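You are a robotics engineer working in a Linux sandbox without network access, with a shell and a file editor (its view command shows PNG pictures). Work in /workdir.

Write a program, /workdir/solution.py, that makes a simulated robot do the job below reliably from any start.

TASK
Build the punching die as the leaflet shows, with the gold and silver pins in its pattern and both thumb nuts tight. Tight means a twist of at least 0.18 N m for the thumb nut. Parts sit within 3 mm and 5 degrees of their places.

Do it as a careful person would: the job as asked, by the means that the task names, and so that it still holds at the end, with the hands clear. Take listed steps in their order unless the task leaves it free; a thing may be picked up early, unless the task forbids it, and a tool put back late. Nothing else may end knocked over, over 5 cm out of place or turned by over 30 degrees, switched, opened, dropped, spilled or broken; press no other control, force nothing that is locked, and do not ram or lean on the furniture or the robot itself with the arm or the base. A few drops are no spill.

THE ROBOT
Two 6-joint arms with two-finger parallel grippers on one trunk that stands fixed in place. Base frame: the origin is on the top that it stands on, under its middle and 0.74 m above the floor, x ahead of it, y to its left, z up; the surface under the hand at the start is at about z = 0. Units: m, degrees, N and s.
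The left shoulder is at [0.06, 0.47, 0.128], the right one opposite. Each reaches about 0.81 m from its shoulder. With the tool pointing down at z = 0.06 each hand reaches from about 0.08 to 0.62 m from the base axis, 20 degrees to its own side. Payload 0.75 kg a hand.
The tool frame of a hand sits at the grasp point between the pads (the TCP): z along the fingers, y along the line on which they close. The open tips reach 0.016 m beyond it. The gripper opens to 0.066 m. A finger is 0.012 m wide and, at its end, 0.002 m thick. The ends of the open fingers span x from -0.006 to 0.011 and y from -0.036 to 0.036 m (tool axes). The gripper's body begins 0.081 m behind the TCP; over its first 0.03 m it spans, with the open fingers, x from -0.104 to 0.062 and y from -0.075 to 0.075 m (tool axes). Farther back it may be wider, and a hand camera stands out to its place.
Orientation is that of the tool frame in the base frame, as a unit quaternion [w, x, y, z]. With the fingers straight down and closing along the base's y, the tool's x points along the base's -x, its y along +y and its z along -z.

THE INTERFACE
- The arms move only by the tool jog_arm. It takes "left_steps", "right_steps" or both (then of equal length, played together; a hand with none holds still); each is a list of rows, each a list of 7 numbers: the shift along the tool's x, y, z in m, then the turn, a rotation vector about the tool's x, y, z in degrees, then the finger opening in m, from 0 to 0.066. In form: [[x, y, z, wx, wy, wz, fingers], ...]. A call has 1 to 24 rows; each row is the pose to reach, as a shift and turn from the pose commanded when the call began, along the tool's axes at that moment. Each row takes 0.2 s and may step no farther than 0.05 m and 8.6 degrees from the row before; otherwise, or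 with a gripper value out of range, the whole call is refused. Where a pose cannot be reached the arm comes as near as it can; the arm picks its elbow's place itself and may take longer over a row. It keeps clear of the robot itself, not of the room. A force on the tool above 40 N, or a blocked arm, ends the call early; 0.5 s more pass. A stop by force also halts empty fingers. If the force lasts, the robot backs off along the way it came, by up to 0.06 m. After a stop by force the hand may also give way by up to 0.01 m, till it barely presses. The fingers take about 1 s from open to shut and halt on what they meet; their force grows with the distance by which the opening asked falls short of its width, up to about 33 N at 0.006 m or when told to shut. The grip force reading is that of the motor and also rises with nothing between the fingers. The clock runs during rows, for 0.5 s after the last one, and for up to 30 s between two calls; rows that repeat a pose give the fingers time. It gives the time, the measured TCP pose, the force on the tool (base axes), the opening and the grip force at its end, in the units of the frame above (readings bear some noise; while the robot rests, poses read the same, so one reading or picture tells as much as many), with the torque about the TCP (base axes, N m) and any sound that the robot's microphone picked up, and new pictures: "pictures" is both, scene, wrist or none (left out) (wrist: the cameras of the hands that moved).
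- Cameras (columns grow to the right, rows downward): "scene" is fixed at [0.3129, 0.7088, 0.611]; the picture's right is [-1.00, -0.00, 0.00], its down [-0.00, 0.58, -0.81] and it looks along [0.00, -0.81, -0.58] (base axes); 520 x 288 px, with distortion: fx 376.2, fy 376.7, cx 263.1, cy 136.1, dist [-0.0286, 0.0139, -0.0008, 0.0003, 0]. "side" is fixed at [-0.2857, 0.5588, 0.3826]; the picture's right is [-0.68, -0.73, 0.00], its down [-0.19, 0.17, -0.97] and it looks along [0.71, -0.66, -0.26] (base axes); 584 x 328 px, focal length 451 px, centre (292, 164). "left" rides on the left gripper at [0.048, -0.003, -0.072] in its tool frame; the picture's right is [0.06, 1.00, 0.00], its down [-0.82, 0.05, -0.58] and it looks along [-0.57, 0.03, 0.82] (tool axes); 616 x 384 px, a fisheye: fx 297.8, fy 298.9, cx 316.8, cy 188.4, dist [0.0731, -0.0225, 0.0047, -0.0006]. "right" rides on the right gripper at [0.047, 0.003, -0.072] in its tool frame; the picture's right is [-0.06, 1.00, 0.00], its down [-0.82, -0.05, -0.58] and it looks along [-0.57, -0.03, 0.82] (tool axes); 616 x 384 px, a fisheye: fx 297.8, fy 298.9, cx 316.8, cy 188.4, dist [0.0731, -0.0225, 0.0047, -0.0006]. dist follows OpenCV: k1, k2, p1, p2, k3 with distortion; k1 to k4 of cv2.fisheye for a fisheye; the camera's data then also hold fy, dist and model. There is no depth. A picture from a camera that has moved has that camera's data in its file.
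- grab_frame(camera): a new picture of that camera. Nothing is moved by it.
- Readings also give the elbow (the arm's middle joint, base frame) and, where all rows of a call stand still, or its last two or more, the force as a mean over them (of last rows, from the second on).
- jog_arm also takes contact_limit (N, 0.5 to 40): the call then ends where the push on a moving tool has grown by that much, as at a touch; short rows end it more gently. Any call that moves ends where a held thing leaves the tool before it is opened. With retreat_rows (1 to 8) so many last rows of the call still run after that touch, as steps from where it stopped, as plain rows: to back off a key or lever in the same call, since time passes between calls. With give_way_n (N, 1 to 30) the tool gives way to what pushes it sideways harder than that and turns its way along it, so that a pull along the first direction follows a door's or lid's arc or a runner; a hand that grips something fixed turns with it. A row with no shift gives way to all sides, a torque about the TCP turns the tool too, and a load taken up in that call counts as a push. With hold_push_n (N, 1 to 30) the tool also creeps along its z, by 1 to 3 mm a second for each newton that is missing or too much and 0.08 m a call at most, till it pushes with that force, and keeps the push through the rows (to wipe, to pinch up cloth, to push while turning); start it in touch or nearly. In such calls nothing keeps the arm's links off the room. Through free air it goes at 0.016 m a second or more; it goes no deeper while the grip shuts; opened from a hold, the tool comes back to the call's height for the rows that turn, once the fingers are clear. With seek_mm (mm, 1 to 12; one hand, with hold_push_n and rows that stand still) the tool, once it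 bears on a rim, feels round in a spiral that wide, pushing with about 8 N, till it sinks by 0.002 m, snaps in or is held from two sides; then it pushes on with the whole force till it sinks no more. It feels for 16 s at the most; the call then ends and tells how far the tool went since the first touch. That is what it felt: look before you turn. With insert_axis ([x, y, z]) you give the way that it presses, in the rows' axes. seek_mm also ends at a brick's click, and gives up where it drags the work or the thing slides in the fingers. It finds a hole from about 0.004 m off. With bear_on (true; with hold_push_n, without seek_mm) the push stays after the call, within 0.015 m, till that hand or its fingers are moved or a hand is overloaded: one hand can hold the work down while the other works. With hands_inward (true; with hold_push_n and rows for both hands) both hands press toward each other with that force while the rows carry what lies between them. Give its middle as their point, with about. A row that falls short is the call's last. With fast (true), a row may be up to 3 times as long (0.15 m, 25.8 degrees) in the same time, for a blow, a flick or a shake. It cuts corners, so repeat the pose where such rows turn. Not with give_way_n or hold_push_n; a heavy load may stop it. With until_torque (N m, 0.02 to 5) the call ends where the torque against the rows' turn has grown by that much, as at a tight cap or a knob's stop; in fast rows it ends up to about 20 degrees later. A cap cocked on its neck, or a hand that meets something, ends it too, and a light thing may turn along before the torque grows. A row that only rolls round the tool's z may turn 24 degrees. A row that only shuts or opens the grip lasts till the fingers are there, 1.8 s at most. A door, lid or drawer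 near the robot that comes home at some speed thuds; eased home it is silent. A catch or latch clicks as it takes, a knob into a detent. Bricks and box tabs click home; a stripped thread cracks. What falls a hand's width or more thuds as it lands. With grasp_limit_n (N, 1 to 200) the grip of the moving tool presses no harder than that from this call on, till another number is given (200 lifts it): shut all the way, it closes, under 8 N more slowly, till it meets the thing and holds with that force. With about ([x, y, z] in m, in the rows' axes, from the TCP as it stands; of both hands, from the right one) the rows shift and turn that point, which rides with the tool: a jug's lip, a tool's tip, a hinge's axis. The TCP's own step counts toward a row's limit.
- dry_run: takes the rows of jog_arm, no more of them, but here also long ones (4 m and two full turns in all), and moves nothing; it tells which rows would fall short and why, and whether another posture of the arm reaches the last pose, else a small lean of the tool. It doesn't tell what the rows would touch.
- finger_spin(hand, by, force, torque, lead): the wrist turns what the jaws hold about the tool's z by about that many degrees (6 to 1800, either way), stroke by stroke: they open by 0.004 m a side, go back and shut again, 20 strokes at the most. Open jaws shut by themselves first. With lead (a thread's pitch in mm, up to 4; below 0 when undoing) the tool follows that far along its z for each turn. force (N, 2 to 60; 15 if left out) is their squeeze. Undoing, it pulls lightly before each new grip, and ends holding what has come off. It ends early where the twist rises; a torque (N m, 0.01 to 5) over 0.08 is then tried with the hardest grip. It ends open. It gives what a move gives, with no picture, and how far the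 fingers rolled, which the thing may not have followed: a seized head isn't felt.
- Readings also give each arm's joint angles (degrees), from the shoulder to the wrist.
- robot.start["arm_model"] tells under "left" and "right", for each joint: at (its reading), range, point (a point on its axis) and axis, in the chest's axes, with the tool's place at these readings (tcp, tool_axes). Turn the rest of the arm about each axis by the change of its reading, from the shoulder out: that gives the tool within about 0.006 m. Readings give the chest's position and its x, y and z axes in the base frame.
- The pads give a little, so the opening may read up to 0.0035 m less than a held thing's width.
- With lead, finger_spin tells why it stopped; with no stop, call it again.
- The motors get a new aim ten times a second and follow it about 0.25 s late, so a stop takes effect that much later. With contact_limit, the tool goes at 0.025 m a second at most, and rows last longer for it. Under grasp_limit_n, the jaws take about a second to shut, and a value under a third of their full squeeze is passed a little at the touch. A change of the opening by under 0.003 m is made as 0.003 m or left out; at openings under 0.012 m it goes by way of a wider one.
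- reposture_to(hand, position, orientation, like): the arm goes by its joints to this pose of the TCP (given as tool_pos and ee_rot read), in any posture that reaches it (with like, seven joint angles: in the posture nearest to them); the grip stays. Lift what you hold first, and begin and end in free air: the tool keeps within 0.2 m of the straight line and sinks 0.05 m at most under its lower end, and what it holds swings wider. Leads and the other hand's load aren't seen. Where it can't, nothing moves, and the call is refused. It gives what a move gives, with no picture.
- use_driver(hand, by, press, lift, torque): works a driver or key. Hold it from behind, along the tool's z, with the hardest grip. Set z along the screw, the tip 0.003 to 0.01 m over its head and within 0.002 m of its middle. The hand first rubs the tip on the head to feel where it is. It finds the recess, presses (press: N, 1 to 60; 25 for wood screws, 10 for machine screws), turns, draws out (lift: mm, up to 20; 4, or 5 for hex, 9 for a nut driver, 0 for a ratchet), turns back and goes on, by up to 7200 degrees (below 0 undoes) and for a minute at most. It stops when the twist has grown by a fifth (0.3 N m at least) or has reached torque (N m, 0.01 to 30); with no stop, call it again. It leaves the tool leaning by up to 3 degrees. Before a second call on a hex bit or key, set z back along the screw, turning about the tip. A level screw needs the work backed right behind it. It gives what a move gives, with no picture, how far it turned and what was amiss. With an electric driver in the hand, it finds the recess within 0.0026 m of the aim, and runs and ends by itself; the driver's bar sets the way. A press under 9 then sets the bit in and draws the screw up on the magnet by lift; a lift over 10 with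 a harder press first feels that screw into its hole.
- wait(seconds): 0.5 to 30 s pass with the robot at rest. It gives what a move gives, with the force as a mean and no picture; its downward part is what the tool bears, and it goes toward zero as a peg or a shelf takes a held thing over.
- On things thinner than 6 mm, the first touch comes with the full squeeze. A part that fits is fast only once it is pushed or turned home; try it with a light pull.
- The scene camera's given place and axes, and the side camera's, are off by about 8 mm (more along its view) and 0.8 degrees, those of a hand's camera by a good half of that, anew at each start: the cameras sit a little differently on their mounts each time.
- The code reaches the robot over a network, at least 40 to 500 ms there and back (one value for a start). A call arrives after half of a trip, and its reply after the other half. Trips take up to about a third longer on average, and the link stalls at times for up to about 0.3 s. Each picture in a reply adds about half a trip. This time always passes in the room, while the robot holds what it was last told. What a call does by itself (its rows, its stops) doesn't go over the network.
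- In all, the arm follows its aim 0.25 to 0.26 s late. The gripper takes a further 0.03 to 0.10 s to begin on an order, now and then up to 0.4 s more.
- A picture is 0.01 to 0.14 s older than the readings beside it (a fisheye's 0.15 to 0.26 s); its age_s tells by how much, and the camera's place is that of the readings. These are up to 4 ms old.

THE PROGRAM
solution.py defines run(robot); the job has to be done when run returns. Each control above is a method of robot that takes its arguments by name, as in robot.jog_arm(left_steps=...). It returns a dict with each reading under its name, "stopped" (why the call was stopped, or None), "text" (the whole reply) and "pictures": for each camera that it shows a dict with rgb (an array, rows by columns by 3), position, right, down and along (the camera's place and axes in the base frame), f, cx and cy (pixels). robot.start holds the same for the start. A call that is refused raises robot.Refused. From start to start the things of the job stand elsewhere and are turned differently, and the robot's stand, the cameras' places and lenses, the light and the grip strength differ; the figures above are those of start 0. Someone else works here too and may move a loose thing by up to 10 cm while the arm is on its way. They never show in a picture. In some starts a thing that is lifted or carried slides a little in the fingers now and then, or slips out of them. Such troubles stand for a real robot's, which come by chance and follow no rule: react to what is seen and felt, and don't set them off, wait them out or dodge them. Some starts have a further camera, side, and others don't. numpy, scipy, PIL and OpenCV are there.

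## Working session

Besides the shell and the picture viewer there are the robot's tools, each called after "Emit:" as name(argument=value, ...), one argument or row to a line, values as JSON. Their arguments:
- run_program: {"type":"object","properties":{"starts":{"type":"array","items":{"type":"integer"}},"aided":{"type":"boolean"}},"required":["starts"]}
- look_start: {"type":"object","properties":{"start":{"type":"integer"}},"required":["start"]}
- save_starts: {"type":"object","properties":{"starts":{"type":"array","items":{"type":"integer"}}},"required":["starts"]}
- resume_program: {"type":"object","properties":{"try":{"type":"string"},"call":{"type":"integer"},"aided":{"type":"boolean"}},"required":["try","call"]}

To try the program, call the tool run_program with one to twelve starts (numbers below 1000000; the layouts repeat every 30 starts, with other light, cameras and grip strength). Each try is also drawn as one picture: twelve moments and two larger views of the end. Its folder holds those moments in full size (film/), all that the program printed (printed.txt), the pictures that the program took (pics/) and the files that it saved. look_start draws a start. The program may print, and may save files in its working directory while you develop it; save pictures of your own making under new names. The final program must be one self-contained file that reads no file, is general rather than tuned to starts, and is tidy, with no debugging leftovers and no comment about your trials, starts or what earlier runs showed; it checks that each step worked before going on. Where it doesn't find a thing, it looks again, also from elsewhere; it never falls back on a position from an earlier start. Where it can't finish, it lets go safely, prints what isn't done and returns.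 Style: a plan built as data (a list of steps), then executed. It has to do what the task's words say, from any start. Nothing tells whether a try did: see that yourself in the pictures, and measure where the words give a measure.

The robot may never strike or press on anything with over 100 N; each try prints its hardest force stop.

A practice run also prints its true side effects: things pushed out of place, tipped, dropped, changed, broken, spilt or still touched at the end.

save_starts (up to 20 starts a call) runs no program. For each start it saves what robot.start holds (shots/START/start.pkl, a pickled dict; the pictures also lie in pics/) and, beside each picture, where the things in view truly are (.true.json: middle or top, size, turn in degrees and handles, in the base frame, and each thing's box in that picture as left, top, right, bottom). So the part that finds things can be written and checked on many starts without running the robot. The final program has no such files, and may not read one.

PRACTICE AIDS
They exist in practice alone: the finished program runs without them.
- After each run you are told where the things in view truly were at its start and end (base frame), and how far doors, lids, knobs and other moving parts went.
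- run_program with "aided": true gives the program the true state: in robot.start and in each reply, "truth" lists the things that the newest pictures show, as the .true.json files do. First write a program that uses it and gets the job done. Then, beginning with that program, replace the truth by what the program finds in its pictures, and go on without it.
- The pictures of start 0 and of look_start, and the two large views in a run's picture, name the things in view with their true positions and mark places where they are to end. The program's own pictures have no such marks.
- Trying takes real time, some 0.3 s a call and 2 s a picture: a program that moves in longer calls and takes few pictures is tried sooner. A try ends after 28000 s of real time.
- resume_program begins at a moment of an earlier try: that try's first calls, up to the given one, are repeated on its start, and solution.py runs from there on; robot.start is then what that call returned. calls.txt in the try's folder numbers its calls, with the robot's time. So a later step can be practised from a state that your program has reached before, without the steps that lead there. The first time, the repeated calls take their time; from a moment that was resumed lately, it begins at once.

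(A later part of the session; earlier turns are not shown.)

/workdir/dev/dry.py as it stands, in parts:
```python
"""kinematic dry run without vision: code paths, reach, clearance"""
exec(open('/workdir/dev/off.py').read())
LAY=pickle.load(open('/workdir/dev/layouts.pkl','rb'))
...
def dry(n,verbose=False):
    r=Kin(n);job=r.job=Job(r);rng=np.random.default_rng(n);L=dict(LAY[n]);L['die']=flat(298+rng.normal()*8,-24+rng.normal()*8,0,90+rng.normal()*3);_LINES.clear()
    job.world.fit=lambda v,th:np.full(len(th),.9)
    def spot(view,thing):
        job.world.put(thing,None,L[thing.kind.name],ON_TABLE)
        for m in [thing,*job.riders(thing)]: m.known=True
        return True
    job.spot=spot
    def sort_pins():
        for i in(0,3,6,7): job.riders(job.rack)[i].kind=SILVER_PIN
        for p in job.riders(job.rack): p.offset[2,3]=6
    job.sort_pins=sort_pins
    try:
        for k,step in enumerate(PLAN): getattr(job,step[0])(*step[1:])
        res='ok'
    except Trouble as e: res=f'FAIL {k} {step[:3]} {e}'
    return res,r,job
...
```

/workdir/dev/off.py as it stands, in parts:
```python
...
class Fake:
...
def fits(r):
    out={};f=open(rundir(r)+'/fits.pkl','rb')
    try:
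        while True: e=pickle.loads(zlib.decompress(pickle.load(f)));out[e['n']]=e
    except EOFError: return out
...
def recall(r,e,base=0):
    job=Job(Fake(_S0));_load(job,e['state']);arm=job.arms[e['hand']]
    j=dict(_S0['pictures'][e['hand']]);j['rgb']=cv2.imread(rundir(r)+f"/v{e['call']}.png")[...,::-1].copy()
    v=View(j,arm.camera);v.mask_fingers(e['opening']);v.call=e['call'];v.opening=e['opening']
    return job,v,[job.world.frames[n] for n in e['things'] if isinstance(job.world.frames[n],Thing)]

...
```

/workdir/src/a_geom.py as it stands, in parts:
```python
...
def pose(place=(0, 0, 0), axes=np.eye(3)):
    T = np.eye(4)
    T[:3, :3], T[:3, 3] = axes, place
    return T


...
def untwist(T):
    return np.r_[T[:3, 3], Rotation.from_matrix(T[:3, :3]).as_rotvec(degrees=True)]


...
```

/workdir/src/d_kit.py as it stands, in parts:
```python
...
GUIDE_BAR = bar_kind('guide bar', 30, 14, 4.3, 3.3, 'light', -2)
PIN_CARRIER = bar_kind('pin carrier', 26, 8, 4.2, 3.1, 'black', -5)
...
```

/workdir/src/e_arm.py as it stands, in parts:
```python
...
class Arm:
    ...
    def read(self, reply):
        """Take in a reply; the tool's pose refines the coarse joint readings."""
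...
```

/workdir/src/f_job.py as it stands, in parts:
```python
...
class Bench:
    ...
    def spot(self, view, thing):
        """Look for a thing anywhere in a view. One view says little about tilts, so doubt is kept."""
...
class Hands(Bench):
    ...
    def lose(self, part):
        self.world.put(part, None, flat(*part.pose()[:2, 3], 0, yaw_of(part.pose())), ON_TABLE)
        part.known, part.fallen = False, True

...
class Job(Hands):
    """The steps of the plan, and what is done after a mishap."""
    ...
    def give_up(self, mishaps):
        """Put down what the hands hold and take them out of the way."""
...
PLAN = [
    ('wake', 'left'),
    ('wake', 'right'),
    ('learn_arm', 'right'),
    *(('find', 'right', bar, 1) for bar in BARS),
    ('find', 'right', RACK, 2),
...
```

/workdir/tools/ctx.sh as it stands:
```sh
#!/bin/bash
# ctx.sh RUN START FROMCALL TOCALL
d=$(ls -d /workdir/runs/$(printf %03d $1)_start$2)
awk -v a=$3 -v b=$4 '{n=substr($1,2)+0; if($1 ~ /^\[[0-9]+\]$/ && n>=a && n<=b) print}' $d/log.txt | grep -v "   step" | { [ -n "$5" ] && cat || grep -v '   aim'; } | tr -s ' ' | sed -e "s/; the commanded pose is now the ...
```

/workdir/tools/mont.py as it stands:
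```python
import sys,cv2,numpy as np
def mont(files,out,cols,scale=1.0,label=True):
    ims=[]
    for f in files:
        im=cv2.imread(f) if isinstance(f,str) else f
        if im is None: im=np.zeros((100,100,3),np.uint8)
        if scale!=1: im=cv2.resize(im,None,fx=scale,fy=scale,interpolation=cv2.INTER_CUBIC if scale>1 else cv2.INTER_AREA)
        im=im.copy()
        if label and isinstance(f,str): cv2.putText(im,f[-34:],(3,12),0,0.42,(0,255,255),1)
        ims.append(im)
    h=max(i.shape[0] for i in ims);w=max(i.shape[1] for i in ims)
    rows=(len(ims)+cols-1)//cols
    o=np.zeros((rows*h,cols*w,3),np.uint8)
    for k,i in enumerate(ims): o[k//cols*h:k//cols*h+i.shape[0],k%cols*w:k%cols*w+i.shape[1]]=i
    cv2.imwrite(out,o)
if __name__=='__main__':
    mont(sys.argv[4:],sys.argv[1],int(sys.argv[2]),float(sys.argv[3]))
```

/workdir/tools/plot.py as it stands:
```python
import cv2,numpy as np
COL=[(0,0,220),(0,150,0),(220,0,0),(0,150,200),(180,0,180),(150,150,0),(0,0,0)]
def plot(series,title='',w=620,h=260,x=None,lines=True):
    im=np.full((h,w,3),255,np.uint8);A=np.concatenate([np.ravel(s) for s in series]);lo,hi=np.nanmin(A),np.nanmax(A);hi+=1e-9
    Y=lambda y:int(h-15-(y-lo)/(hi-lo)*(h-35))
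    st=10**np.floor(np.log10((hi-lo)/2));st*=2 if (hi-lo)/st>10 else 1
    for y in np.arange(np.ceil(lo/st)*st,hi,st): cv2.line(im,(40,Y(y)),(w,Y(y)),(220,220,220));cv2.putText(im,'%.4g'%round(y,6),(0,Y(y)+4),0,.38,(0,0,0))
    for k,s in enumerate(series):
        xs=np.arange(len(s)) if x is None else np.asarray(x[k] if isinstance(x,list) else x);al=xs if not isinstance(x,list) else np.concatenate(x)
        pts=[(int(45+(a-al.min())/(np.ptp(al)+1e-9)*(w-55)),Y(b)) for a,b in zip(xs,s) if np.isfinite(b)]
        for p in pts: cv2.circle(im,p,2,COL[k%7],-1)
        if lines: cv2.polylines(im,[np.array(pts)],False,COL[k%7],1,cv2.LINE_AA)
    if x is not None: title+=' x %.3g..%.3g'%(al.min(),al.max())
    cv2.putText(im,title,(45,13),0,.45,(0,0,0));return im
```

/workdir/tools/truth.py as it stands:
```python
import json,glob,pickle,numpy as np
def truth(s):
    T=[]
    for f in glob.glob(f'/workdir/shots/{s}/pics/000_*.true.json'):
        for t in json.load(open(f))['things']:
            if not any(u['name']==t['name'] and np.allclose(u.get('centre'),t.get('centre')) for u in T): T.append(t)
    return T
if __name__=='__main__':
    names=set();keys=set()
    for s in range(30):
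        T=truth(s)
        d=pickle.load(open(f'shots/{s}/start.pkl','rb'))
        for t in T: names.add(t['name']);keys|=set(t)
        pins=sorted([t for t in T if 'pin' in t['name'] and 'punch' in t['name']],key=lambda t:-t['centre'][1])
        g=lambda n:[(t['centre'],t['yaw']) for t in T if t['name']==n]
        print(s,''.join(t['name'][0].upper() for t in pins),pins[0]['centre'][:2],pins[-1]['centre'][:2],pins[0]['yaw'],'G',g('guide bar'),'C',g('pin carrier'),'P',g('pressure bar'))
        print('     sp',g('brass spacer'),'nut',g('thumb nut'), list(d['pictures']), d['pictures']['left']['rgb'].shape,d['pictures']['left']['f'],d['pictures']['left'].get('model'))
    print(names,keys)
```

```bash
cd /workdir && python3 - <<'E'
p='/workdir/dev/dry.py';s=open(p).read()
s=s.replace("for k,step in enumerate(PLAN): getattr(job,step[0])(*step[1:])","for k,step in enumerate(PLAN): job.part=None;getattr(job,step[0])(*step[1:])")
open(p,'w').write(s)
E
(python3 dev/dry.py $(seq 0 14) > /tmp/d0.txt 2>&1 &  python3 dev/dry.py $(seq 15 29) > /tmp/d1.txt 2>&1; wait); cat /tmp/d0.txt /tmp/d1.txt | cut -c1-200
```

```text
0 ok 687 189 1258 [(6.5, 5.4, 'thread pressure bar'), (8.3, 0.4, 'pick thumb nut')] (53.9, 17.1, 'pick silver pin')
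1 ok 690 189 1256 [(6.6, 5.2, 'thread pressure bar'), (8.8, 1.1, 'pick thumb nut')] (6.6, 5.2, 'thread pressure bar')
2 ok 689 190 1256 [(6.6, 5.2, 'thread pressure bar'), (8.4, 0.5, 'thread silver pin')] (42.1, 10.3, 'pick silver pin')
3 ok 685 188 1248 [(6.6, 5.4, 'thread pressure bar'), (8.4, 0.4, 'thread silver pin')] (43.1, 19.7, 'pick silver pin')
4 ok 688 189 1259 [(6.6, 5.4, 'thread pressure bar'), (8.3, 2.6, 'pick thumb nut')] (37.4, 10.2, 'pick silver pin')
5 ok 690 189 1272 [(6.6, 5.1, 'thread pressure bar'), (8.4, 0.5, 'thread silver pin')] (54.0, 10.3, 'pick silver pin')
6 ok 687 190 1251 [(6.6, 5.0, 'thread pressure bar'), (8.4, 0.9, 'thread silver pin')] (38.4, 10.3, 'pick silver pin')
7 ok 688 188 1262 [(6.6, 5.2, 'thread pressure bar'), (8.4, 0.4, 'pick thumb nut')] (51.4, 18.5, 'pick silver pin')
8 ok 687 189 1272 [(6.5, 5.2, 'thread pressure bar'), (7.8, 4.1, 'pick thumb nut')] (49.9, 10.1, 'pick silver pin')
9 ok 684 189 1239 [(6.6, 5.0, 'thread pressure bar'), (8.8, 1.3, 'pick thumb nut')] (39.3, 5.0, 'pick silver pin')
10 ok 687 189 1252 [(6.6, 5.0, 'thread pressure bar'), (8.4, 0.5, 'thread silver pin')] (47.8, 10.3, 'pick silver pin')
11 ok 685 189 1248 [(6.5, 5.4, 'thread pressure bar'), (7.9, 0.7, 'pick thumb nut')] (6.5, 5.4, 'thread pressure bar')
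12 ok 685 188 1246 [(6.6, 5.3, 'thread pressure bar'), (8.4, 0.4, 'thread silver pin')] (45.4, 10.0, 'pick silver pin')
13 ok 686 188 1252 [(6.6, 5.5, 'thread pressure bar'), (7.9, 0.8, 'thread gold pin')] (46.5, 17.0, 'pick silver pin')
14 ok 684 188 1246 [(6.6, 5.2, 'thread pressure bar'), (8.8, 1.3, 'pick thumb nut')] (56.1, 7.8, 'pick silver pin')
15 ok 689 189 1273 [(6.6, 5.3, 'thread pressure bar'), (8.4, 0.4, 'thread silver pin')] (62.1, 14.1, 'pick silver pin')
16 ok 684 188 1249 [(6.6, 5.3, 'thread pressure bar'), (8.3, 2.1, 'pick thumb nut')] (46.6, 10.1, 'pick silver pin')
17 ok 687 188 1249 [(6.6, 5.2, 'thread pressure bar'), (8.8, 1.2, 'pick thumb nut')] (6.6, 5.2, 'thread pressure bar')
18 ok 689 189 1259 [(6.6, 5.2, 'thread pressure bar'), (8.4, 0.4, 'thread silver pin')] (52.4, 10.3, 'pick silver pin')
19 ok 684 189 1245 [(6.5, 5.3, 'thread pressure bar'), (8.4, 0.4, 'thread silver pin')] (42.0, 10.2, 'pick silver pin')
20 ok 686 189 1249 [(6.6, 5.3, 'thread pressure bar'), (8.4, 0.3, 'thread silver pin')] (45.5, 10.1, 'pick silver pin')
21 ok 688 189 1250 [(6.6, 5.0, 'thread pressure bar'), (8.4, 0.8, 'thread silver pin')] (16.0, 10.2, 'pick gold pin')
22 ok 685 188 1259 [(6.6, 5.1, 'thread pressure bar'), (8.4, 0.6, 'thread silver pin')] (44.7, 10.3, 'pick silver pin')
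23 ok 684 188 1238 [(6.6, 5.2, 'thread pressure bar'), (8.8, 1.1, 'pick thumb nut')] (31.9, 9.1, 'pick silver pin')
24 ok 685 190 1245 [(6.5, 5.2, 'thread pressure bar'), (8.8, 1.3, 'pick thumb nut')] (19.1, 5.2, 'pick gold pin')
25 ok 687 189 1251 [(6.5, 5.3, 'thread pressure bar'), (8.4, 0.6, 'thread silver pin')] (43.5, 10.1, 'pick silver pin')
26 ok 690 189 1271 [(6.5, 5.4, 'thread pressure bar'), (8.4, 0.2, 'thread silver pin')] (12.5, 10.3, 'pick gold pin')
27 ok 684 188 1246 [(6.6, 5.4, 'thread pressure bar'), (8.4, 0.4, 'thread silver pin')] (42.3, 10.2, 'pick silver pin')
28 ok 687 188 1251 [(6.6, 5.1, 'thread pressure bar'), (8.4, 0.5, 'thread silver pin')] (16.0, 10.3, 'pick gold pin')
29 ok 688 190 1249 [(6.5, 5.3, 'thread pressure bar'), (8.4, 0.5, 'thread silver pin')] (41.9, 10.1, 'pick silver pin')
```

```bash
cd /workdir && cat > /tmp/a.py <<'E'
exec(open('/workdir/dev/off.py').read())
def overlay(job,view,things,shares,saved): print('    ',things[0].kind,shares[:1],untwist(things[0].pose()))
for r,kind,ns in (('22/5',PIN_CARRIER,(93,95)),('22/5',GUIDE_BAR,()),('22/6',PIN_CARRIER,()),('22/9',GUIDE_BAR,())):
    F=fits(r);J=Job(Fake(_S0));i=J.world.frames.index(J.one[kind])
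    if not ns:
        lo={'22/5':121,'22/6':248,'22/9':127}[r];ns=[n for n,e in F.items() if e['things'][0]==i and lo<e['call']<lo+12][:1]
    for n in ns:
        job,v,th=recall(r,F[n]);bar=job.one[kind];job.lose(bar)
        print(r,n,job.spot(v,bar),untwist(bar.pose()),np.sqrt(np.diag(job.world.doubt)[bar.index]))
E
python3 /tmp/a.py
```

```text
     pin carrier [0.96] [274.65 -10.54   4.85  -0.75   0.86  90.53]
     pin carrier [0.92] [ 348.06 -212.49    1.09   -0.1    -0.05  157.88]
22/5 93 True [ 348.06 -212.49    1.09   -0.1    -0.05  157.88] [2.82 2.63 5.61 2.   2.81 1.36]
     pin carrier [0.82] [ 301.71 -195.2     0.49   -0.93   -4.01  158.04]
22/5 95 True [ 301.71 -195.2     0.49   -0.93   -4.01  158.04] [2.28 2.35 4.24 2.   2.39 1.03]
     guide bar [0.95] [ 320.94 -263.08   15.8     4.04    1.21  157.86]
22/5 50 True [ 320.94 -263.08   15.8     4.04    1.21  157.86] [3.35 2.7  5.53 1.99 2.49 1.35]
     pin carrier [0.] [274.14 -28.92   0.86   0.98  -1.13  90.54]
     pin carrier [0.84] [ 339.98 -323.07   10.01   -0.07   -0.53   12.24]
22/6 80 True [ 339.98 -323.07   10.01   -0.07   -0.53   12.24] [2.52 3.71 5.02 1.99 2.71 1.93]
     guide bar [0.2] [315.4  -32.01  10.     1.48  -1.85  90.08]
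     guide bar [0.76] [ 300.01 -272.62   14.52   -1.45    0.39   11.77]
     guide bar [0.18] [274.5  -31.22  13.     0.73  -1.2   89.51]
22/9 47 True [ 300.01 -272.62   14.52   -1.45    0.39   11.77] [2.49 3.12 5.2  1.98 2.75 1.71]
```

```bash
cd /workdir && ./build.py
```

```text
(no output)
```

Emit:
run_program(
  starts=[1,2,5,6,7,8,9,11,12,13],
)

```text
start 1: the program ran to its end; ended at 1197 s after 716 calls; force stops 0; side effects: none; picture: runs/027_start1/film.png
truly, at the start (base frame, m): guide bar middle [0.341, -0.289, 0.019], turned -26.0 degrees; pin carrier middle [0.293, -0.386, 0.016], turned -26.0 degrees; pressure bar middle [0.317, -0.338, 0.016], turned -26.0 degrees; long punch pin middle [0.399, 0.08, 0.032], turned -84.0 degrees; short punch pin middle [0.396, 0.116, 0.03], turned -84.0 degrees; long punch pin middle [0.403, 0.045, 0.032], turned -84.0 degrees; short punch pin middle [0.407, 0.009, 0.03], turned -84.0 degrees; short punch pin middle [0.418, -0.099, 0.03], turned -84.0 degrees; long punch pin middle [0.41, -0.027, 0.032], turned -84.0 degrees; short punch pin middle [0.421, -0.134, 0.03], turned -84.0 degrees; long punch pin middle [0.414, -0.063, 0.032], turned -84.0 degrees; brass spacer middle [0.265, 0.296, 0.021], turned -114.0 degrees; urethane buffer middle [0.32, 0.272, 0.02], turned -114.0 degrees; brass spacer middle [0.241, 0.242, 0.021], turned -114.0 degrees; urethane buffer middle [0.295, 0.217, 0.02], turned -114.0 degrees; thumb nut middle [0.375, 0.247, 0.017], turned 66.0 degrees
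truly, at the end (base frame, m): guide bar middle [0.297, -0.025, 0.03], turned 90.0 degrees; pin carrier middle [0.297, -0.026, 0.061], turned 90.0 degrees; pressure bar middle [0.297, -0.026, 0.079], turned 90.0 degrees; urethane buffer middle [0.297, 0.097, 0.047], turned -134.0 degrees; urethane buffer middle [0.297, -0.147, 0.047], turned -165.0 degrees; thumb nut middle [0.297, 0.097, 0.097], turned -104.0 degrees; thumb nut middle [0.348, 0.194, 0.017], turned 59.0 degrees; binding disc middle [0.276, 0.401, 0.026], turned -90.0 degrees; binding disc middle [0.276, 0.363, 0.026], turned -90.0 degrees; binding disc middle [0.276, 0.439, 0.026], turned -90.0 degrees; binding disc middle [0.276, 0.477, 0.026], turned -90.0 degrees; binding disc middle [0.338, 0.401, 0.026], turned -90.0 degrees; binding disc middle [0.338, 0.363, 0.026], turned -90.0 degrees; binding disc middle [0.338, 0.439, 0.026], turned -90.0 degrees; binding disc middle [0.338, 0.477, 0.026], turned -90.0 degrees; disc rack middle [0.337, 0.42, 0.01], turned -90.0 degrees
trouble ('mount', pin carrier, 'right') 252 the right arm stopped early (stopped in row 7 (right hand): the held thing left the tool; 
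trouble ('mount', pin carrier, 'right') 271 the right arm stopped early (stopped in row 7 (right hand): the held thing left the tool; 
trouble ('mount', thumb nut, 'right') 684 the left arm stopped early (stopped in row 6 (left hand): the held thing left the tool; th
trouble ('mount', thumb nut, 'right') 695 the left hand cannot get at the thumb nut
trouble ('mount', thumb nut, 'right') 699 the left hand cannot get at the thumb nut
trouble ('mount', thumb nut, 'right') 703 the left hand cannot get at the thumb nut
trouble ('mount', thumb nut, 'right') 707 the left hand cannot get at the thumb nut
trouble ('mount', thumb nut, 'right') 711 the left hand cannot get at the thumb nut
GAVE UP at 26 mount thumb nut right 711

start 2: the program ran to its end; ended at 1670 s after 927 calls; force stops 0; side effects: none; picture: runs/027_start2/film.png
truly, at the start (base frame, m): guide bar middle [0.304, -0.231, 0.019], turned -5.0 degrees; pin carrier middle [0.295, -0.339, 0.016], turned -5.0 degrees; pressure bar middle [0.3, -0.286, 0.016], turned -5.0 degrees; long punch pin middle [0.442, 0.075, 0.032], turned -105.0 degrees; short punch pin middle [0.452, 0.109, 0.03], turned -105.0 degrees; long punch pin middle [0.433, 0.04, 0.032], turned -105.0 degrees; short punch pin middle [0.424, 0.005, 0.03], turned -105.0 degrees; short punch pin middle [0.396, -0.099, 0.03], turned -105.0 degrees; long punch pin middle [0.415, -0.03, 0.032], turned -105.0 degrees; short punch pin middle [0.387, -0.134, 0.03], turned -105.0 degrees; long punch pin middle [0.406, -0.065, 0.032], turned -105.0 degrees; brass spacer middle [0.193, 0.288, 0.021], turned -114.0 degrees; urethane buffer middle [0.248, 0.264, 0.02], turned -114.0 degrees; brass spacer middle [0.169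, 0.233, 0.021], turned -114.0 degrees; urethane buffer middle [0.224, 0.209, 0.02], turned -114.0 degrees; thumb nut middle [0.303, 0.24, 0.017], turned 66.0 degrees
truly, at the end (base frame, m): guide bar middle [0.296, -0.019, 0.03], turned 91.0 degrees; pin carrier middle [0.296, -0.019, 0.061], turned 91.0 degrees; pressure bar middle [0.295, -0.02, 0.078], turned 91.0 degrees; long punch pin middle [0.294, 0.07, 0.049], turned -118.0 degrees; short punch pin middle [0.294, 0.044, 0.051], turned -119.0 degrees; long punch pin middle [0.295, 0.019, 0.049], turned -119.0 degrees; short punch pin middle [0.296, -0.007, 0.051], turned -134.0 degrees; short punch pin middle [0.296, -0.032, 0.051], turned -87.0 degrees; long punch pin middle [0.297, -0.057, 0.049], turned -86.0 degrees; short punch pin middle [0.297, -0.082, 0.051], turned -88.0 degrees; long punch pin middle [0.298, -0.108, 0.049], turned -87.0 degrees; brass spacer middle [0.293, 0.103, 0.02], turned -127.0 degrees; urethane buffer middle [0.293, 0.103, 0.047], turned -133.0 degrees; brass spacer middle [0.298, -0.142, 0.02], turned -121.0 degrees; urethane buffer middle [0.298, -0.142, 0.047], turned -150.0 degrees; thumb nut middle [0.293, 0.103, 0.089], turned -132.0 degrees
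trouble ('screw', 'left') 897 the fingers missed the thumb nut
all steps done 927 1670.0

start 5: the program ran to its end; ended at 1708 s after 1002 calls; force stops 0; side effects: none; picture: runs/027_start5/film.png
truly, at the start (base frame, m): guide bar middle [0.296, -0.259, 0.019], turned -22.0 degrees; pin carrier middle [0.256, -0.36, 0.016], turned -22.0 degrees; pressure bar middle [0.275, -0.31, 0.016], turned -22.0 degrees; long punch pin middle [0.421, 0.059, 0.032], turned -73.0 degrees; short punch pin middle [0.411, 0.093, 0.03], turned -73.0 degrees; long punch pin middle [0.432, 0.024, 0.032], turned -73.0 degrees; short punch pin middle [0.442, -0.01, 0.03], turned -73.0 degrees; short punch pin middle [0.473, -0.113, 0.03], turned -73.0 degrees; long punch pin middle [0.452, -0.045, 0.032], turned -73.0 degrees; short punch pin middle [0.484, -0.148, 0.03], turned -73.0 degrees; long punch pin middle [0.463, -0.079, 0.032], turned -73.0 degrees; brass spacer middle [0.392, 0.264, 0.021], turned -110.0 degrees; urethane buffer middle [0.449, 0.243, 0.02], turned -110.0 degrees; brass spacer middle [0.372, 0.208, 0.021], turned -110.0 degrees; urethane buffer middle [0.428, 0.187, 0.02], turned -110.0 degrees; thumb nut middle [0.505, 0.223, 0.017], turned 70.0 degrees
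truly, at the end (base frame, m): guide bar middle [0.297, -0.026, 0.03], turned 90.0 degrees; pin carrier middle [0.297, -0.025, 0.061], turned 90.0 degrees; pressure bar middle [0.296, -0.026, 0.078], turned 90.0 degrees; long punch pin middle [0.297, 0.063, 0.049], turned -93.0 degrees; short punch pin middle [0.297, 0.038, 0.051], turned -90.0 degrees; long punch pin middle [0.297, 0.012, 0.049], turned -93.0 degrees; short punch pin middle [0.297, -0.013, 0.051], turned -106.0 degrees; short punch pin middle [0.297, -0.038, 0.051], turned -46.0 degrees; long punch pin middle [0.297, -0.063, 0.049], turned -62.0 degrees; short punch pin middle [0.297, -0.089, 0.051], turned -31.0 degrees; long punch pin middle [0.296, -0.114, 0.049], turned -62.0 degrees; urethane buffer middle [0.297, 0.097, 0.047], turned -151.0 degrees; brass spacer middle [0.296, -0.147, 0.02], turned -155.0 degrees; urethane buffer middle [0.296, -0.147, 0.047], turned -164.0 degrees; thumb nut middle [0.297, 0.097, 0.089], turned -138.0 degrees; thumb nut middle [0.296, -0.147, 0.089], turned 45.0 degrees
all steps done 1002 1708.1

start 6: the program ran to its end; ended at 1611 s after 947 calls; force stops 0; side effects: none; picture: runs/027_start6/film.png
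truly, at the start (base frame, m): guide bar middle [0.325, -0.217, 0.019], turned 7.0 degrees; pin carrier middle [0.337, -0.324, 0.016], turned 7.0 degrees; pressure bar middle [0.331, -0.271, 0.016], turned 7.0 degrees; long punch pin middle [0.418, 0.07, 0.032], turned -92.0 degrees; short punch pin middle [0.419, 0.106, 0.03], turned -92.0 degrees; long punch pin middle [0.417, 0.034, 0.032], turned -92.0 degrees; short punch pin middle [0.416, -0.002, 0.03], turned -92.0 degrees; short punch pin middle [0.413, -0.109, 0.03], turned -92.0 degrees; long punch pin middle [0.415, -0.038, 0.032], turned -92.0 degrees; short punch pin middle [0.412, -0.145, 0.03], turned -92.0 degrees; long punch pin middle [0.414, -0.074, 0.032], turned -92.0 degrees; brass spacer middle [0.374, 0.293, 0.021], turned -119.0 degrees; urethane buffer middle [0.427, 0.264, 0.02], turned -119.0 degrees; brass spacer middle [0.345, 0.24, 0.021], turned -119.0 degrees; urethane buffer middle [0.398, 0.211, 0.02], turned -119.0 degrees; thumb nut middle [0.479, 0.235, 0.017], turned 61.0 degrees
truly, at the end (base frame, m): guide bar middle [0.297, -0.025, 0.03], turned -90.0 degrees; pin carrier middle [0.297, -0.025, 0.061], turned 90.0 degrees; pressure bar middle [0.296, -0.025, 0.078], turned 90.0 degrees; long punch pin middle [0.297, 0.064, 0.049], turned -105.0 degrees; short punch pin middle [0.297, 0.039, 0.051], turned -105.0 degrees; long punch pin middle [0.297, 0.013, 0.049], turned -105.0 degrees; short punch pin middle [0.297, -0.013, 0.051], turned -105.0 degrees; short punch pin middle [0.298, -0.038, 0.051], turned -75.0 degrees; long punch pin middle [0.297, -0.063, 0.049], turned -88.0 degrees; short punch pin middle [0.298, -0.088, 0.051], turned -62.0 degrees; long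 punch pin middle [0.298, -0.114, 0.049], turned -75.0 degrees; brass spacer middle [0.296, 0.097, 0.02], turned -149.0 degrees; urethane buffer middle [0.297, 0.097, 0.047], turned -129.0 degrees; brass spacer middle [0.297, -0.147, 0.02], turned -162.0 degrees; urethane buffer middle [0.297, -0.147, 0.047], turned -165.0 degrees; thumb nut middle [0.297, 0.097, 0.089], turned -119.0 degrees
all steps done 947 1610.8

start 7: the program ran to its end; ended at 1568 s after 900 calls; force stops 0; side effects: none; picture: runs/027_start7/film.png
truly, at the start (base frame, m): guide bar middle [0.357, -0.27, 0.019], turned -19.0 degrees; pin carrier middle [0.322, -0.372, 0.016], turned -19.0 degrees; pressure bar middle [0.339, -0.322, 0.016], turned -19.0 degrees; long punch pin middle [0.44, 0.039, 0.032], turned -90.0 degrees; short punch pin middle [0.44, 0.075, 0.03], turned -90.0 degrees; long punch pin middle [0.441, 0.003, 0.032], turned -90.0 degrees; short punch pin middle [0.441, -0.033, 0.03], turned -90.0 degrees; short punch pin middle [0.442, -0.141, 0.03], turned -90.0 degrees; long punch pin middle [0.441, -0.069, 0.032], turned -90.0 degrees; short punch pin middle [0.442, -0.177, 0.03], turned -90.0 degrees; long punch pin middle [0.442, -0.105, 0.032], turned -90.0 degrees; brass spacer middle [0.403, 0.21, 0.021], turned -92.0 degrees; urethane buffer middle [0.463, 0.207, 0.02], turned -92.0 degrees; brass spacer middle [0.4, 0.15, 0.021], turned -92.0 degrees; urethane buffer middle [0.46, 0.147, 0.02], turned -92.0 degrees; thumb nut middle [0.523, 0.205, 0.017], turned 88.0 degrees
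truly, at the end (base frame, m): guide bar middle [0.297, -0.025, 0.03], turned 90.0 degrees; pin carrier middle [0.297, -0.025, 0.061], turned 90.0 degrees; pressure bar middle [0.296, -0.025, 0.078], turned 90.0 degrees; long punch pin middle [0.297, 0.063, 0.049], turned -105.0 degrees; short punch pin middle [0.297, 0.038, 0.051], turned -120.0 degrees; long punch pin middle [0.297, 0.013, 0.049], turned -104.0 degrees; short punch pin middle [0.297, -0.013, 0.051], turned -119.0 degrees; short punch pin middle [0.298, -0.038, 0.051], turned -75.0 degrees; long punch pin middle [0.297, -0.064, 0.049], turned -75.0 degrees; short punch pin middle [0.298, -0.088, 0.051], turned -75.0 degrees; long punch pin middle [0.298, -0.114, 0.049], turned -75.0 degrees; brass spacer middle [0.297, 0.097, 0.02], turned -121.0 degrees; urethane buffer middle [0.297, 0.097, 0.047], turned -120.0 degrees; brass spacer middle [0.297, -0.147, 0.02], turned -133.0 degrees; urethane buffer middle [0.297, -0.147, 0.047], turned -151.0 degrees; thumb nut middle [0.297, 0.097, 0.089], turned -114.0 degrees
all steps done 900 1567.6

start 8: the program ran to its end; ended at 1543 s after 972 calls; force stops 0; side effects: none; picture: runs/027_start8/film.png
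truly, at the start (base frame, m): guide bar middle [0.409, -0.243, 0.019], turned 10.0 degrees; pin carrier middle [0.428, -0.349, 0.016], turned 10.0 degrees; pressure bar middle [0.419, -0.297, 0.016], turned 10.0 degrees; long punch pin middle [0.424, 0.057, 0.032], turned -85.0 degrees; short punch pin middle [0.421, 0.092, 0.03], turned -85.0 degrees; long punch pin middle [0.427, 0.021, 0.032], turned -85.0 degrees; short punch pin middle [0.43, -0.015, 0.03], turned -85.0 degrees; short punch pin middle [0.438, -0.123, 0.03], turned -85.0 degrees; long punch pin middle [0.432, -0.051, 0.032], turned -85.0 degrees; short punch pin middle [0.441, -0.159, 0.03], turned -85.0 degrees; long punch pin middle [0.435, -0.087, 0.032], turned -85.0 degrees; brass spacer middle [0.394, 0.252, 0.021], turned -94.0 degrees; urethane buffer middle [0.454, 0.248, 0.02], turned -94.0 degrees; brass spacer middle [0.39, 0.192, 0.021], turned -94.0 degrees; urethane buffer middle [0.45, 0.188, 0.02], turned -94.0 degrees; thumb nut middle [0.514, 0.244, 0.017], turned 86.0 degrees
truly, at the end (base frame, m): guide bar middle [0.297, -0.025, 0.03], turned 90.0 degrees; pin carrier middle [0.297, -0.025, 0.061], turned 90.0 degrees; pressure bar middle [0.296, -0.026, 0.078], turned 90.0 degrees; long punch pin middle [0.297, 0.064, 0.049], turned -90.0 degrees; short punch pin middle [0.297, 0.038, 0.051], turned -92.0 degrees; long punch pin middle [0.297, 0.013, 0.049], turned -90.0 degrees; short punch pin middle [0.297, -0.013, 0.051], turned -119.0 degrees; short punch pin middle [0.297, -0.038, 0.051], turned -75.0 degrees; long punch pin middle [0.297, -0.063, 0.049], turned -75.0 degrees; short punch pin middle [0.297, -0.089, 0.051], turned -60.0 degrees; long punch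 pin middle [0.297, -0.114, 0.049], turned -75.0 degrees; brass spacer middle [0.297, 0.096, 0.02], turned -122.0 degrees; urethane buffer middle [0.297, 0.097, 0.047], turned -121.0 degrees; brass spacer middle [0.297, -0.148, 0.02], turned -113.0 degrees; urethane buffer middle [0.297, -0.148, 0.047], turned -151.0 degrees; thumb nut middle [0.297, 0.097, 0.089], turned -115.0 degrees
all steps done 972 1542.7

start 9: the program ran to its end; ended at 231 s after 121 calls; force stops 0; side effects: none; picture: runs/027_start9/film.png
truly, at the start (base frame, m): guide bar middle [0.279, -0.278, 0.019], turned 13.0 degrees; pin carrier middle [0.303, -0.383, 0.016], turned 13.0 degrees; pressure bar middle [0.291, -0.332, 0.016], turned 13.0 degrees; long punch pin middle [0.376, 0.061, 0.032], turned -87.0 degrees; short punch pin middle [0.374, 0.097, 0.03], turned -87.0 degrees; long punch pin middle [0.378, 0.025, 0.032], turned -87.0 degrees; short punch pin middle [0.379, -0.011, 0.03], turned -87.0 degrees; short punch pin middle [0.385, -0.118, 0.03], turned -87.0 degrees; long punch pin middle [0.381, -0.046, 0.032], turned -87.0 degrees; short punch pin middle [0.387, -0.154, 0.03], turned -87.0 degrees; long punch pin middle [0.383, -0.082, 0.032], turned -87.0 degrees; brass spacer middle [0.22, 0.259, 0.021], turned -90.0 degrees; urethane buffer middle [0.28, 0.258, 0.02], turned -90.0 degrees; brass spacer middle [0.22, 0.199, 0.021], turned -90.0 degrees; urethane buffer middle [0.28, 0.198, 0.02], turned -90.0 degrees; thumb nut middle [0.34, 0.258, 0.017], turned 90.0 degrees
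truly, at the end (base frame, m): guide bar middle [0.279, -0.278, 0.019], turned 13.0 degrees; pin carrier middle [0.303, -0.383, 0.016], turned 13.0 degrees; pressure bar middle [0.291, -0.332, 0.016], turned 13.0 degrees; long punch pin middle [0.376, 0.061, 0.032], turned -87.0 degrees; short punch pin middle [0.374, 0.097, 0.03], turned -87.0 degrees; long punch pin middle [0.378, 0.025, 0.032], turned -87.0 degrees; short punch pin middle [0.379, -0.011, 0.03], turned -87.0 degrees; short punch pin middle [0.385, -0.118, 0.03], turned -87.0 degrees; long punch pin middle [0.381, -0.046, 0.032], turned -87.0 degrees; short punch pin middle [0.387, -0.154, 0.03], turned -87.0 degrees; long punch pin middle [0.383, -0.082, 0.032], turned -87.0 degrees; brass spacer middle [0.297, 0.097, 0.021], turned -92.0 degrees; urethane buffer middle [0.28, 0.259, 0.02], turned -90.0 degrees; brass spacer middle [0.134, -0.009, 0.003], turned -105.0 degrees; urethane buffer middle [0.28, 0.199, 0.02], turned -90.0 degrees; thumb nut middle [0.34, 0.258, 0.017], turned 90.0 degrees
trouble ('mount', spacer, 'right') 94 the spacer is not where it was
trouble ('mount', spacer, 'right') 100 the left hand cannot get at the spacer
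trouble ('mount', spacer, 'right') 104 the left hand cannot get at the spacer
trouble ('mount', spacer, 'right') 108 the left hand cannot get at the spacer
trouble ('mount', spacer, 'right') 112 the left hand cannot get at the spacer
trouble ('mount', spacer, 'right') 116 the left hand cannot get at the spacer
GAVE UP at 11 mount spacer right 116

start 11: the program ran to its end; ended at 1998 s after 1028 calls; force stops 0; side effects: none; picture: runs/027_start11/film.png
truly, at the start (base frame, m): guide bar middle [0.416, -0.266, 0.019], turned -1.0 degrees; pin carrier middle [0.415, -0.374, 0.016], turned -1.0 degrees; pressure bar middle [0.415, -0.321, 0.016], turned -1.0 degrees; long punch pin middle [0.41, 0.084, 0.032], turned -89.0 degrees; short punch pin middle [0.409, 0.12, 0.03], turned -89.0 degrees; long punch pin middle [0.41, 0.048, 0.032], turned -89.0 degrees; short punch pin middle [0.411, 0.012, 0.03], turned -89.0 degrees; short punch pin middle [0.412, -0.096, 0.03], turned -89.0 degrees; long punch pin middle [0.411, -0.024, 0.032], turned -89.0 degrees; short punch pin middle [0.413, -0.132, 0.03], turned -89.0 degrees; long punch pin middle [0.412, -0.06, 0.032], turned -89.0 degrees; brass spacer middle [0.178, 0.27, 0.021], turned -111.0 degrees; urethane buffer middle [0.233, 0.248, 0.02], turned -111.0 degrees; brass spacer middle [0.156, 0.214, 0.021], turned -111.0 degrees; urethane buffer middle [0.211, 0.192, 0.02], turned -111.0 degrees; thumb nut middle [0.289, 0.226, 0.017], turned 69.0 degrees
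truly, at the end (base frame, m): guide bar middle [0.297, -0.025, 0.03], turned 90.0 degrees; pin carrier middle [0.296, -0.025, 0.061], turned 90.0 degrees; pressure bar middle [0.297, -0.025, 0.078], turned 90.0 degrees; long punch pin middle [0.296, 0.063, 0.049], turned -105.0 degrees; short punch pin middle [0.296, 0.038, 0.051], turned -105.0 degrees; long punch pin middle [0.296, 0.012, 0.049], turned -105.0 degrees; short punch pin middle [0.297, -0.013, 0.051], turned -118.0 degrees; short punch pin middle [0.296, -0.038, 0.051], turned -75.0 degrees; long punch pin middle [0.296, -0.064, 0.049], turned -75.0 degrees; short punch pin middle [0.296, -0.089, 0.051], turned -75.0 degrees; long punch pin middle [0.296, -0.114, 0.049], turned -76.0 degrees; brass spacer middle [0.298, 0.097, 0.02], turned -121.0 degrees; urethane buffer middle [0.297, 0.097, 0.047], turned -120.0 degrees; brass spacer middle [0.297, -0.147, 0.02], turned -133.0 degrees; urethane buffer middle [0.297, -0.146, 0.047], turned -151.0 degrees; thumb nut middle [0.297, 0.097, 0.089], turned -120.0 degrees
all steps done 1028 1997.7

start 12: the program ran to its end; ended at 1445 s after 909 calls; force stops 0; side effects: none; picture: runs/027_start12/film.png
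truly, at the start (base frame, m): guide bar middle [0.325, -0.288, 0.019], turned 3.0 degrees; pin carrier middle [0.331, -0.395, 0.016], turned 3.0 degrees; pressure bar middle [0.328, -0.342, 0.016], turned 3.0 degrees; long punch pin middle [0.42, 0.053, 0.032], turned -84.0 degrees; short punch pin middle [0.416, 0.089, 0.03], turned -84.0 degrees; long punch pin middle [0.423, 0.018, 0.032], turned -84.0 degrees; short punch pin middle [0.427, -0.018, 0.03], turned -84.0 degrees; short punch pin middle [0.439, -0.126, 0.03], turned -84.0 degrees; long punch pin middle [0.431, -0.054, 0.032], turned -84.0 degrees; short punch pin middle [0.442, -0.161, 0.03], turned -84.0 degrees; long punch pin middle [0.435, -0.09, 0.032], turned -84.0 degrees; brass spacer middle [0.259, 0.232, 0.021], turned -71.0 degrees; urethane buffer middle [0.315, 0.252, 0.02], turned -71.0 degrees; brass spacer middle [0.278, 0.175, 0.021], turned -71.0 degrees; urethane buffer middle [0.335, 0.195, 0.02], turned -71.0 degrees; thumb nut middle [0.372, 0.271, 0.017], turned 109.0 degrees
truly, at the end (base frame, m): guide bar middle [0.298, -0.025, 0.03], turned 90.0 degrees; pin carrier middle [0.298, -0.025, 0.061], turned 90.0 degrees; pressure bar middle [0.297, -0.026, 0.078], turned 90.0 degrees; long punch pin middle [0.298, 0.065, 0.049], turned -90.0 degrees; short punch pin middle [0.298, 0.039, 0.051], turned -91.0 degrees; long punch pin middle [0.298, 0.014, 0.049], turned -92.0 degrees; short punch pin middle [0.298, -0.012, 0.051], turned -121.0 degrees; short punch pin middle [0.298, -0.037, 0.051], turned -60.0 degrees; long punch pin middle [0.298, -0.062, 0.049], turned -73.0 degrees; short punch pin middle [0.298, -0.088, 0.051], turned -60.0 degrees; long punch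 pin middle [0.298, -0.113, 0.049], turned -60.0 degrees; urethane buffer middle [0.298, 0.097, 0.047], turned -91.0 degrees; brass spacer middle [0.297, -0.148, 0.02], turned -99.0 degrees; urethane buffer middle [0.297, -0.148, 0.047], turned -136.0 degrees; thumb nut middle [0.298, 0.097, 0.089], turned -88.0 degrees; thumb nut middle [0.297, -0.147, 0.089], turned 63.0 degrees
all steps done 909 1445.2

start 13: the program ran to its end; ended at 1902 s after 985 calls; force stops 0; side effects: none; picture: runs/027_start13/film.png
truly, at the start (base frame, m): guide bar middle [0.37, -0.265, 0.019], turned -6.0 degrees; pin carrier middle [0.358, -0.373, 0.016], turned -6.0 degrees; pressure bar middle [0.364, -0.32, 0.016], turned -6.0 degrees; long punch pin middle [0.475, 0.042, 0.032], turned -112.0 degrees; short punch pin middle [0.489, 0.075, 0.03], turned -112.0 degrees; long punch pin middle [0.462, 0.008, 0.032], turned -112.0 degrees; short punch pin middle [0.449, -0.025, 0.03], turned -112.0 degrees; short punch pin middle [0.409, -0.126, 0.03], turned -112.0 degrees; long punch pin middle [0.435, -0.059, 0.032], turned -112.0 degrees; short punch pin middle [0.395, -0.159, 0.03], turned -112.0 degrees; long punch pin middle [0.422, -0.092, 0.032], turned -112.0 degrees; brass spacer middle [0.343, 0.247, 0.021], turned -100.0 degrees; urethane buffer middle [0.402, 0.236, 0.02], turned -100.0 degrees; brass spacer middle [0.333, 0.188, 0.021], turned -100.0 degrees; urethane buffer middle [0.392, 0.177, 0.02], turned -100.0 degrees; thumb nut middle [0.461, 0.226, 0.017], turned 80.0 degrees
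truly, at the end (base frame, m): guide bar middle [0.297, -0.025, 0.03], turned 90.0 degrees; pin carrier middle [0.298, -0.026, 0.061], turned 90.0 degrees; pressure bar middle [0.297, -0.026, 0.078], turned 90.0 degrees; long punch pin middle [0.297, 0.063, 0.049], turned -135.0 degrees; long punch pin middle [0.298, 0.012, 0.049], turned -116.0 degrees; short punch pin middle [0.298, -0.013, 0.051], turned -134.0 degrees; short punch pin middle [0.297, -0.038, 0.051], turned -91.0 degrees; long punch pin middle [0.298, -0.064, 0.049], turned -106.0 degrees; short punch pin middle [0.297, -0.089, 0.051], turned -76.0 degrees; long punch pin middle [0.297, -0.115, 0.049], turned -90.0 degrees; brass spacer middle [0.298, 0.097, 0.02], turned -117.0 degrees; urethane buffer middle [0.298, 0.097, 0.047], turned -121.0 degrees; brass spacer middle [0.297, -0.147, 0.02], turned -135.0 degrees; urethane buffer middle [0.297, -0.146, 0.047], turned -151.0 degrees; thumb nut middle [0.298, 0.097, 0.089], turned -116.0 degrees; thumb nut middle [0.297, -0.147, 0.089], turned 56.0 degrees
trouble ('mount', guide bar, 'right') 134 the right arm stopped early (stopped in row 7 (right hand): the held thing left the tool; 
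trouble ('mount', thumb nut, 'right') 663 the left arm stopped early (stopped in row 5 (left hand): the held thing left the tool; th
all steps done 985 1901.5
```

```bash
cd /workdir && W=150 tools/ctx.sh 27 9 72 101 | grep -v "TEXT\| dip "; echo ======; W=170 tools/ctx.sh 27 1 674 696 | grep -v "TEXT"; echo =====;  W=170 tools/ctx.sh 27 13 655 680 | grep -v "TEXT"
```

```text
[73] fit#30 tray:0.89 spacer:0.82 buffer:0.93 buffer:0.88 thumb :0.95 prior 1.4 n 416
[75] fit#31 tray:0.92 spacer:0.89 buffer:0.95 thumb :0.95 prior 0.7 n 367
[78] fit#32 tray:0.95 spacer:0.89 buffer:0.95 thumb :0.95 prior 0.9 n 340
[78] closed in [ 0.16 0.01 -0.07 0.13 0.22 -0.02]
[79] grip 23.2
[81] fit#33 spacer:0.86 prior 1.0 n 113
[81] held [-0.29 0.09 5.16] [-0.21 0.07 0.47] w 23.2
[81] choose 0.07 20.38 [-72.38 35.42 78.59 1.65 66.99 -1.99]
[83] fit#34 spacer:0.85 prior 0.4 n 113
[83] held [-0.4 0.15 5.46] [-0.11 0.06 0.3 ] w 23.2
[87] down [208.54 -0.28 -0.19 -0.68 -0.35 -15.18]
[89] choose 0.42 16.6 [73.31 34.92 79.59 -0.6 63.55 12.52]
[89] pick spacer
[94] fit#35 spacer:0.03 prior 2.8 n 113
[94] fit#36 spacer:0.03 prior 0.7 n 112
[94] TROUBLE the spacer is not where it was
[100] fit#37 spacer:0.00 prior 0.7 n 112
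[100] fit#38 spacer:0.92 prior 0.3 n 107
[100] found again spacer [134.64 -9.84 -0. -0. -0. -90.16]
[100] TROUBLE the left hand cannot get at the spacer
======
[674] fit#184 die:0.90 guide :0.79 pin ca:0.95 pressu:0.96 buffer:0.17 thumb :0.84 prior 2.3 n 288
[674] mounted 0.84 [ 0.14 0.25 1.07 -0.01 0. -0. ]
[674] STEP 26 mount thumb nut right die -121.9 92 89 t 1130.0 real 1615.21 06:23:05
[674] choose 0.22 21.02 [-42.53 18.39 104.76 -1.65 58.69 -6.64]
[674] pick thumb nut
[677] fit#185 tray:0.92 thumb :0.94 prior 0.8 n 135
[679] fit#186 tray:0.91 thumb :0.96 prior 0.7 n 128
[680] dip 12.96 told 10.96 left 2.46
[681] dip 12.96 told 13.43 left 0.2
[682] fit#187 tray:0.91 thumb :0.96 prior 0.5 n 127
[682] closed in [ 0.52 0.4 -0.06 -0.14 -0.22 0.12]
[683] grip 26.0
[684] TROUBLE the left arm stopped early (stopped in row 6 (left hand): the held thing left the tool)
[692] fit#188 thumb :0.00 prior 0.5 n 127
[692] fit#189 thumb :0.52 prior 2.5 n 83
[692] fit#190 thumb :0.36 prior 0.5 n 77
[695] fit#191 thumb :0.58 prior 0.3 n 84
[695] fit#192 thumb :0.66 prior 1.5 n 84
[695] fit#193 thumb :0.82 prior 0.4 n 66
[695] found again thumb nut [352.71 189.79 3.91 0.19 0.44 89.81]
[695] TROUBLE the left hand cannot get at the thumb nut
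=====
[655] fit#179 tray:0.97 thumb :0.91 prior 1.1 n 142
[657] fit#180 tray:0.96 thumb :0.95 prior 0.7 n 133
[659] dip 17.37 told 15.37 left 1.3
[660] dip 17.37 told 16.66 left -0.38
[661] fit#181 tray:0.94 thumb :0.92 prior 0.5 n 130
[661] closed in [-0.73 0.47 0.24 0.08 -0.71 -0.15]
[662] grip 27.0
[663] TROUBLE the left arm stopped early (stopped in row 5 (left hand): the held thing left the tool)
[671] fit#182 thumb :0.85 prior 0.9 n 72
[671] found again thumb nut [453.36 171.7 9.92 -0.94 1.27 90.57]
[671] choose 11.11 4.36 [-36.68 33.3 79.2 -2.38 66.35 5.58]
[671] pick thumb nut
[673] fit#183 thumb :0.92 prior 0.6 n 78
[675] fit#184 thumb :0.91 prior 1.1 n 79
[677] dip 12.3 told 10.3 left 1.53
[678] dip 12.3 told 11.83 left -0.67
[679] fit#185 thumb :0.92 prior 0.5 n 79
[679] closed in [-1.61 1.01 1.06 -0.2 -0.14 0.25]
[680] grip 26.7
```

```bash
cd /workdir && ls runs/027_start9/film; sed -n '86,96p' runs/027_start9/calls.txt | cut -c1-100; python3 - <<'E'
import cv2,glob,numpy as np
fs=sorted(glob.glob('runs/027_start9/film/*.png'))[7:11]
ims=[cv2.imread(f) for f in fs];print(ims[0].shape)
ims=[cv2.resize(i,(560,int(560*i.shape[0]/i.shape[1]))) for i in ims]
cv2.imwrite('v/m1.png',np.vstack([np.hstack(ims[:2]),np.hstack(ims[2:])]))
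E
grep -rh "out of reach" runs/0{0,1}*/log.txt runs/0{0,1}*/printed.txt 2>/dev/null | cut -c1-300 | sort | uniq | head -5
```

```text
00_0s.png
01_19s.png
02_37s.png
03_50s.png
04_69s.png
05_89s.png
06_106s.png
07_128s.png
08_152s.png
09_169s.png
10_203s.png
11_231s.png
86 174.2 s jog_arm
87 175.3 s jog_arm
88 176.4 s jog_arm
89 179.9 s jog_arm
90 185.4 s jog_arm
91 187.1 s jog_arm
92 192.6 s jog_arm
93 194.3 s jog_arm
94 195.1 s jog_arm
95 196.6 s jog_arm
96 197.8 s jog_arm
(400, 640, 3)
[60] TEXT jog_arm {'pictures': 'none'} ["left hand out of reach, approached as far as the arm can: row 17 (row 17: the arm would meet the robot's body; short by 0.009 m and 1.0 degrees)"] None
[65] TEXT jog_arm {'pictures': 'none'} ['left hand out of reach, approached as far as the arm can: row 3 (row 3: joint 5 at its end (1 is at the shoulder); short by 0.008 m and 0.0 degrees)', 'heard: thud'] None
right hand out of reach, approached as far as the arm can: row 2 (row 2: the arm is stretched; short by 0.034 m and 0.0 degrees)
```

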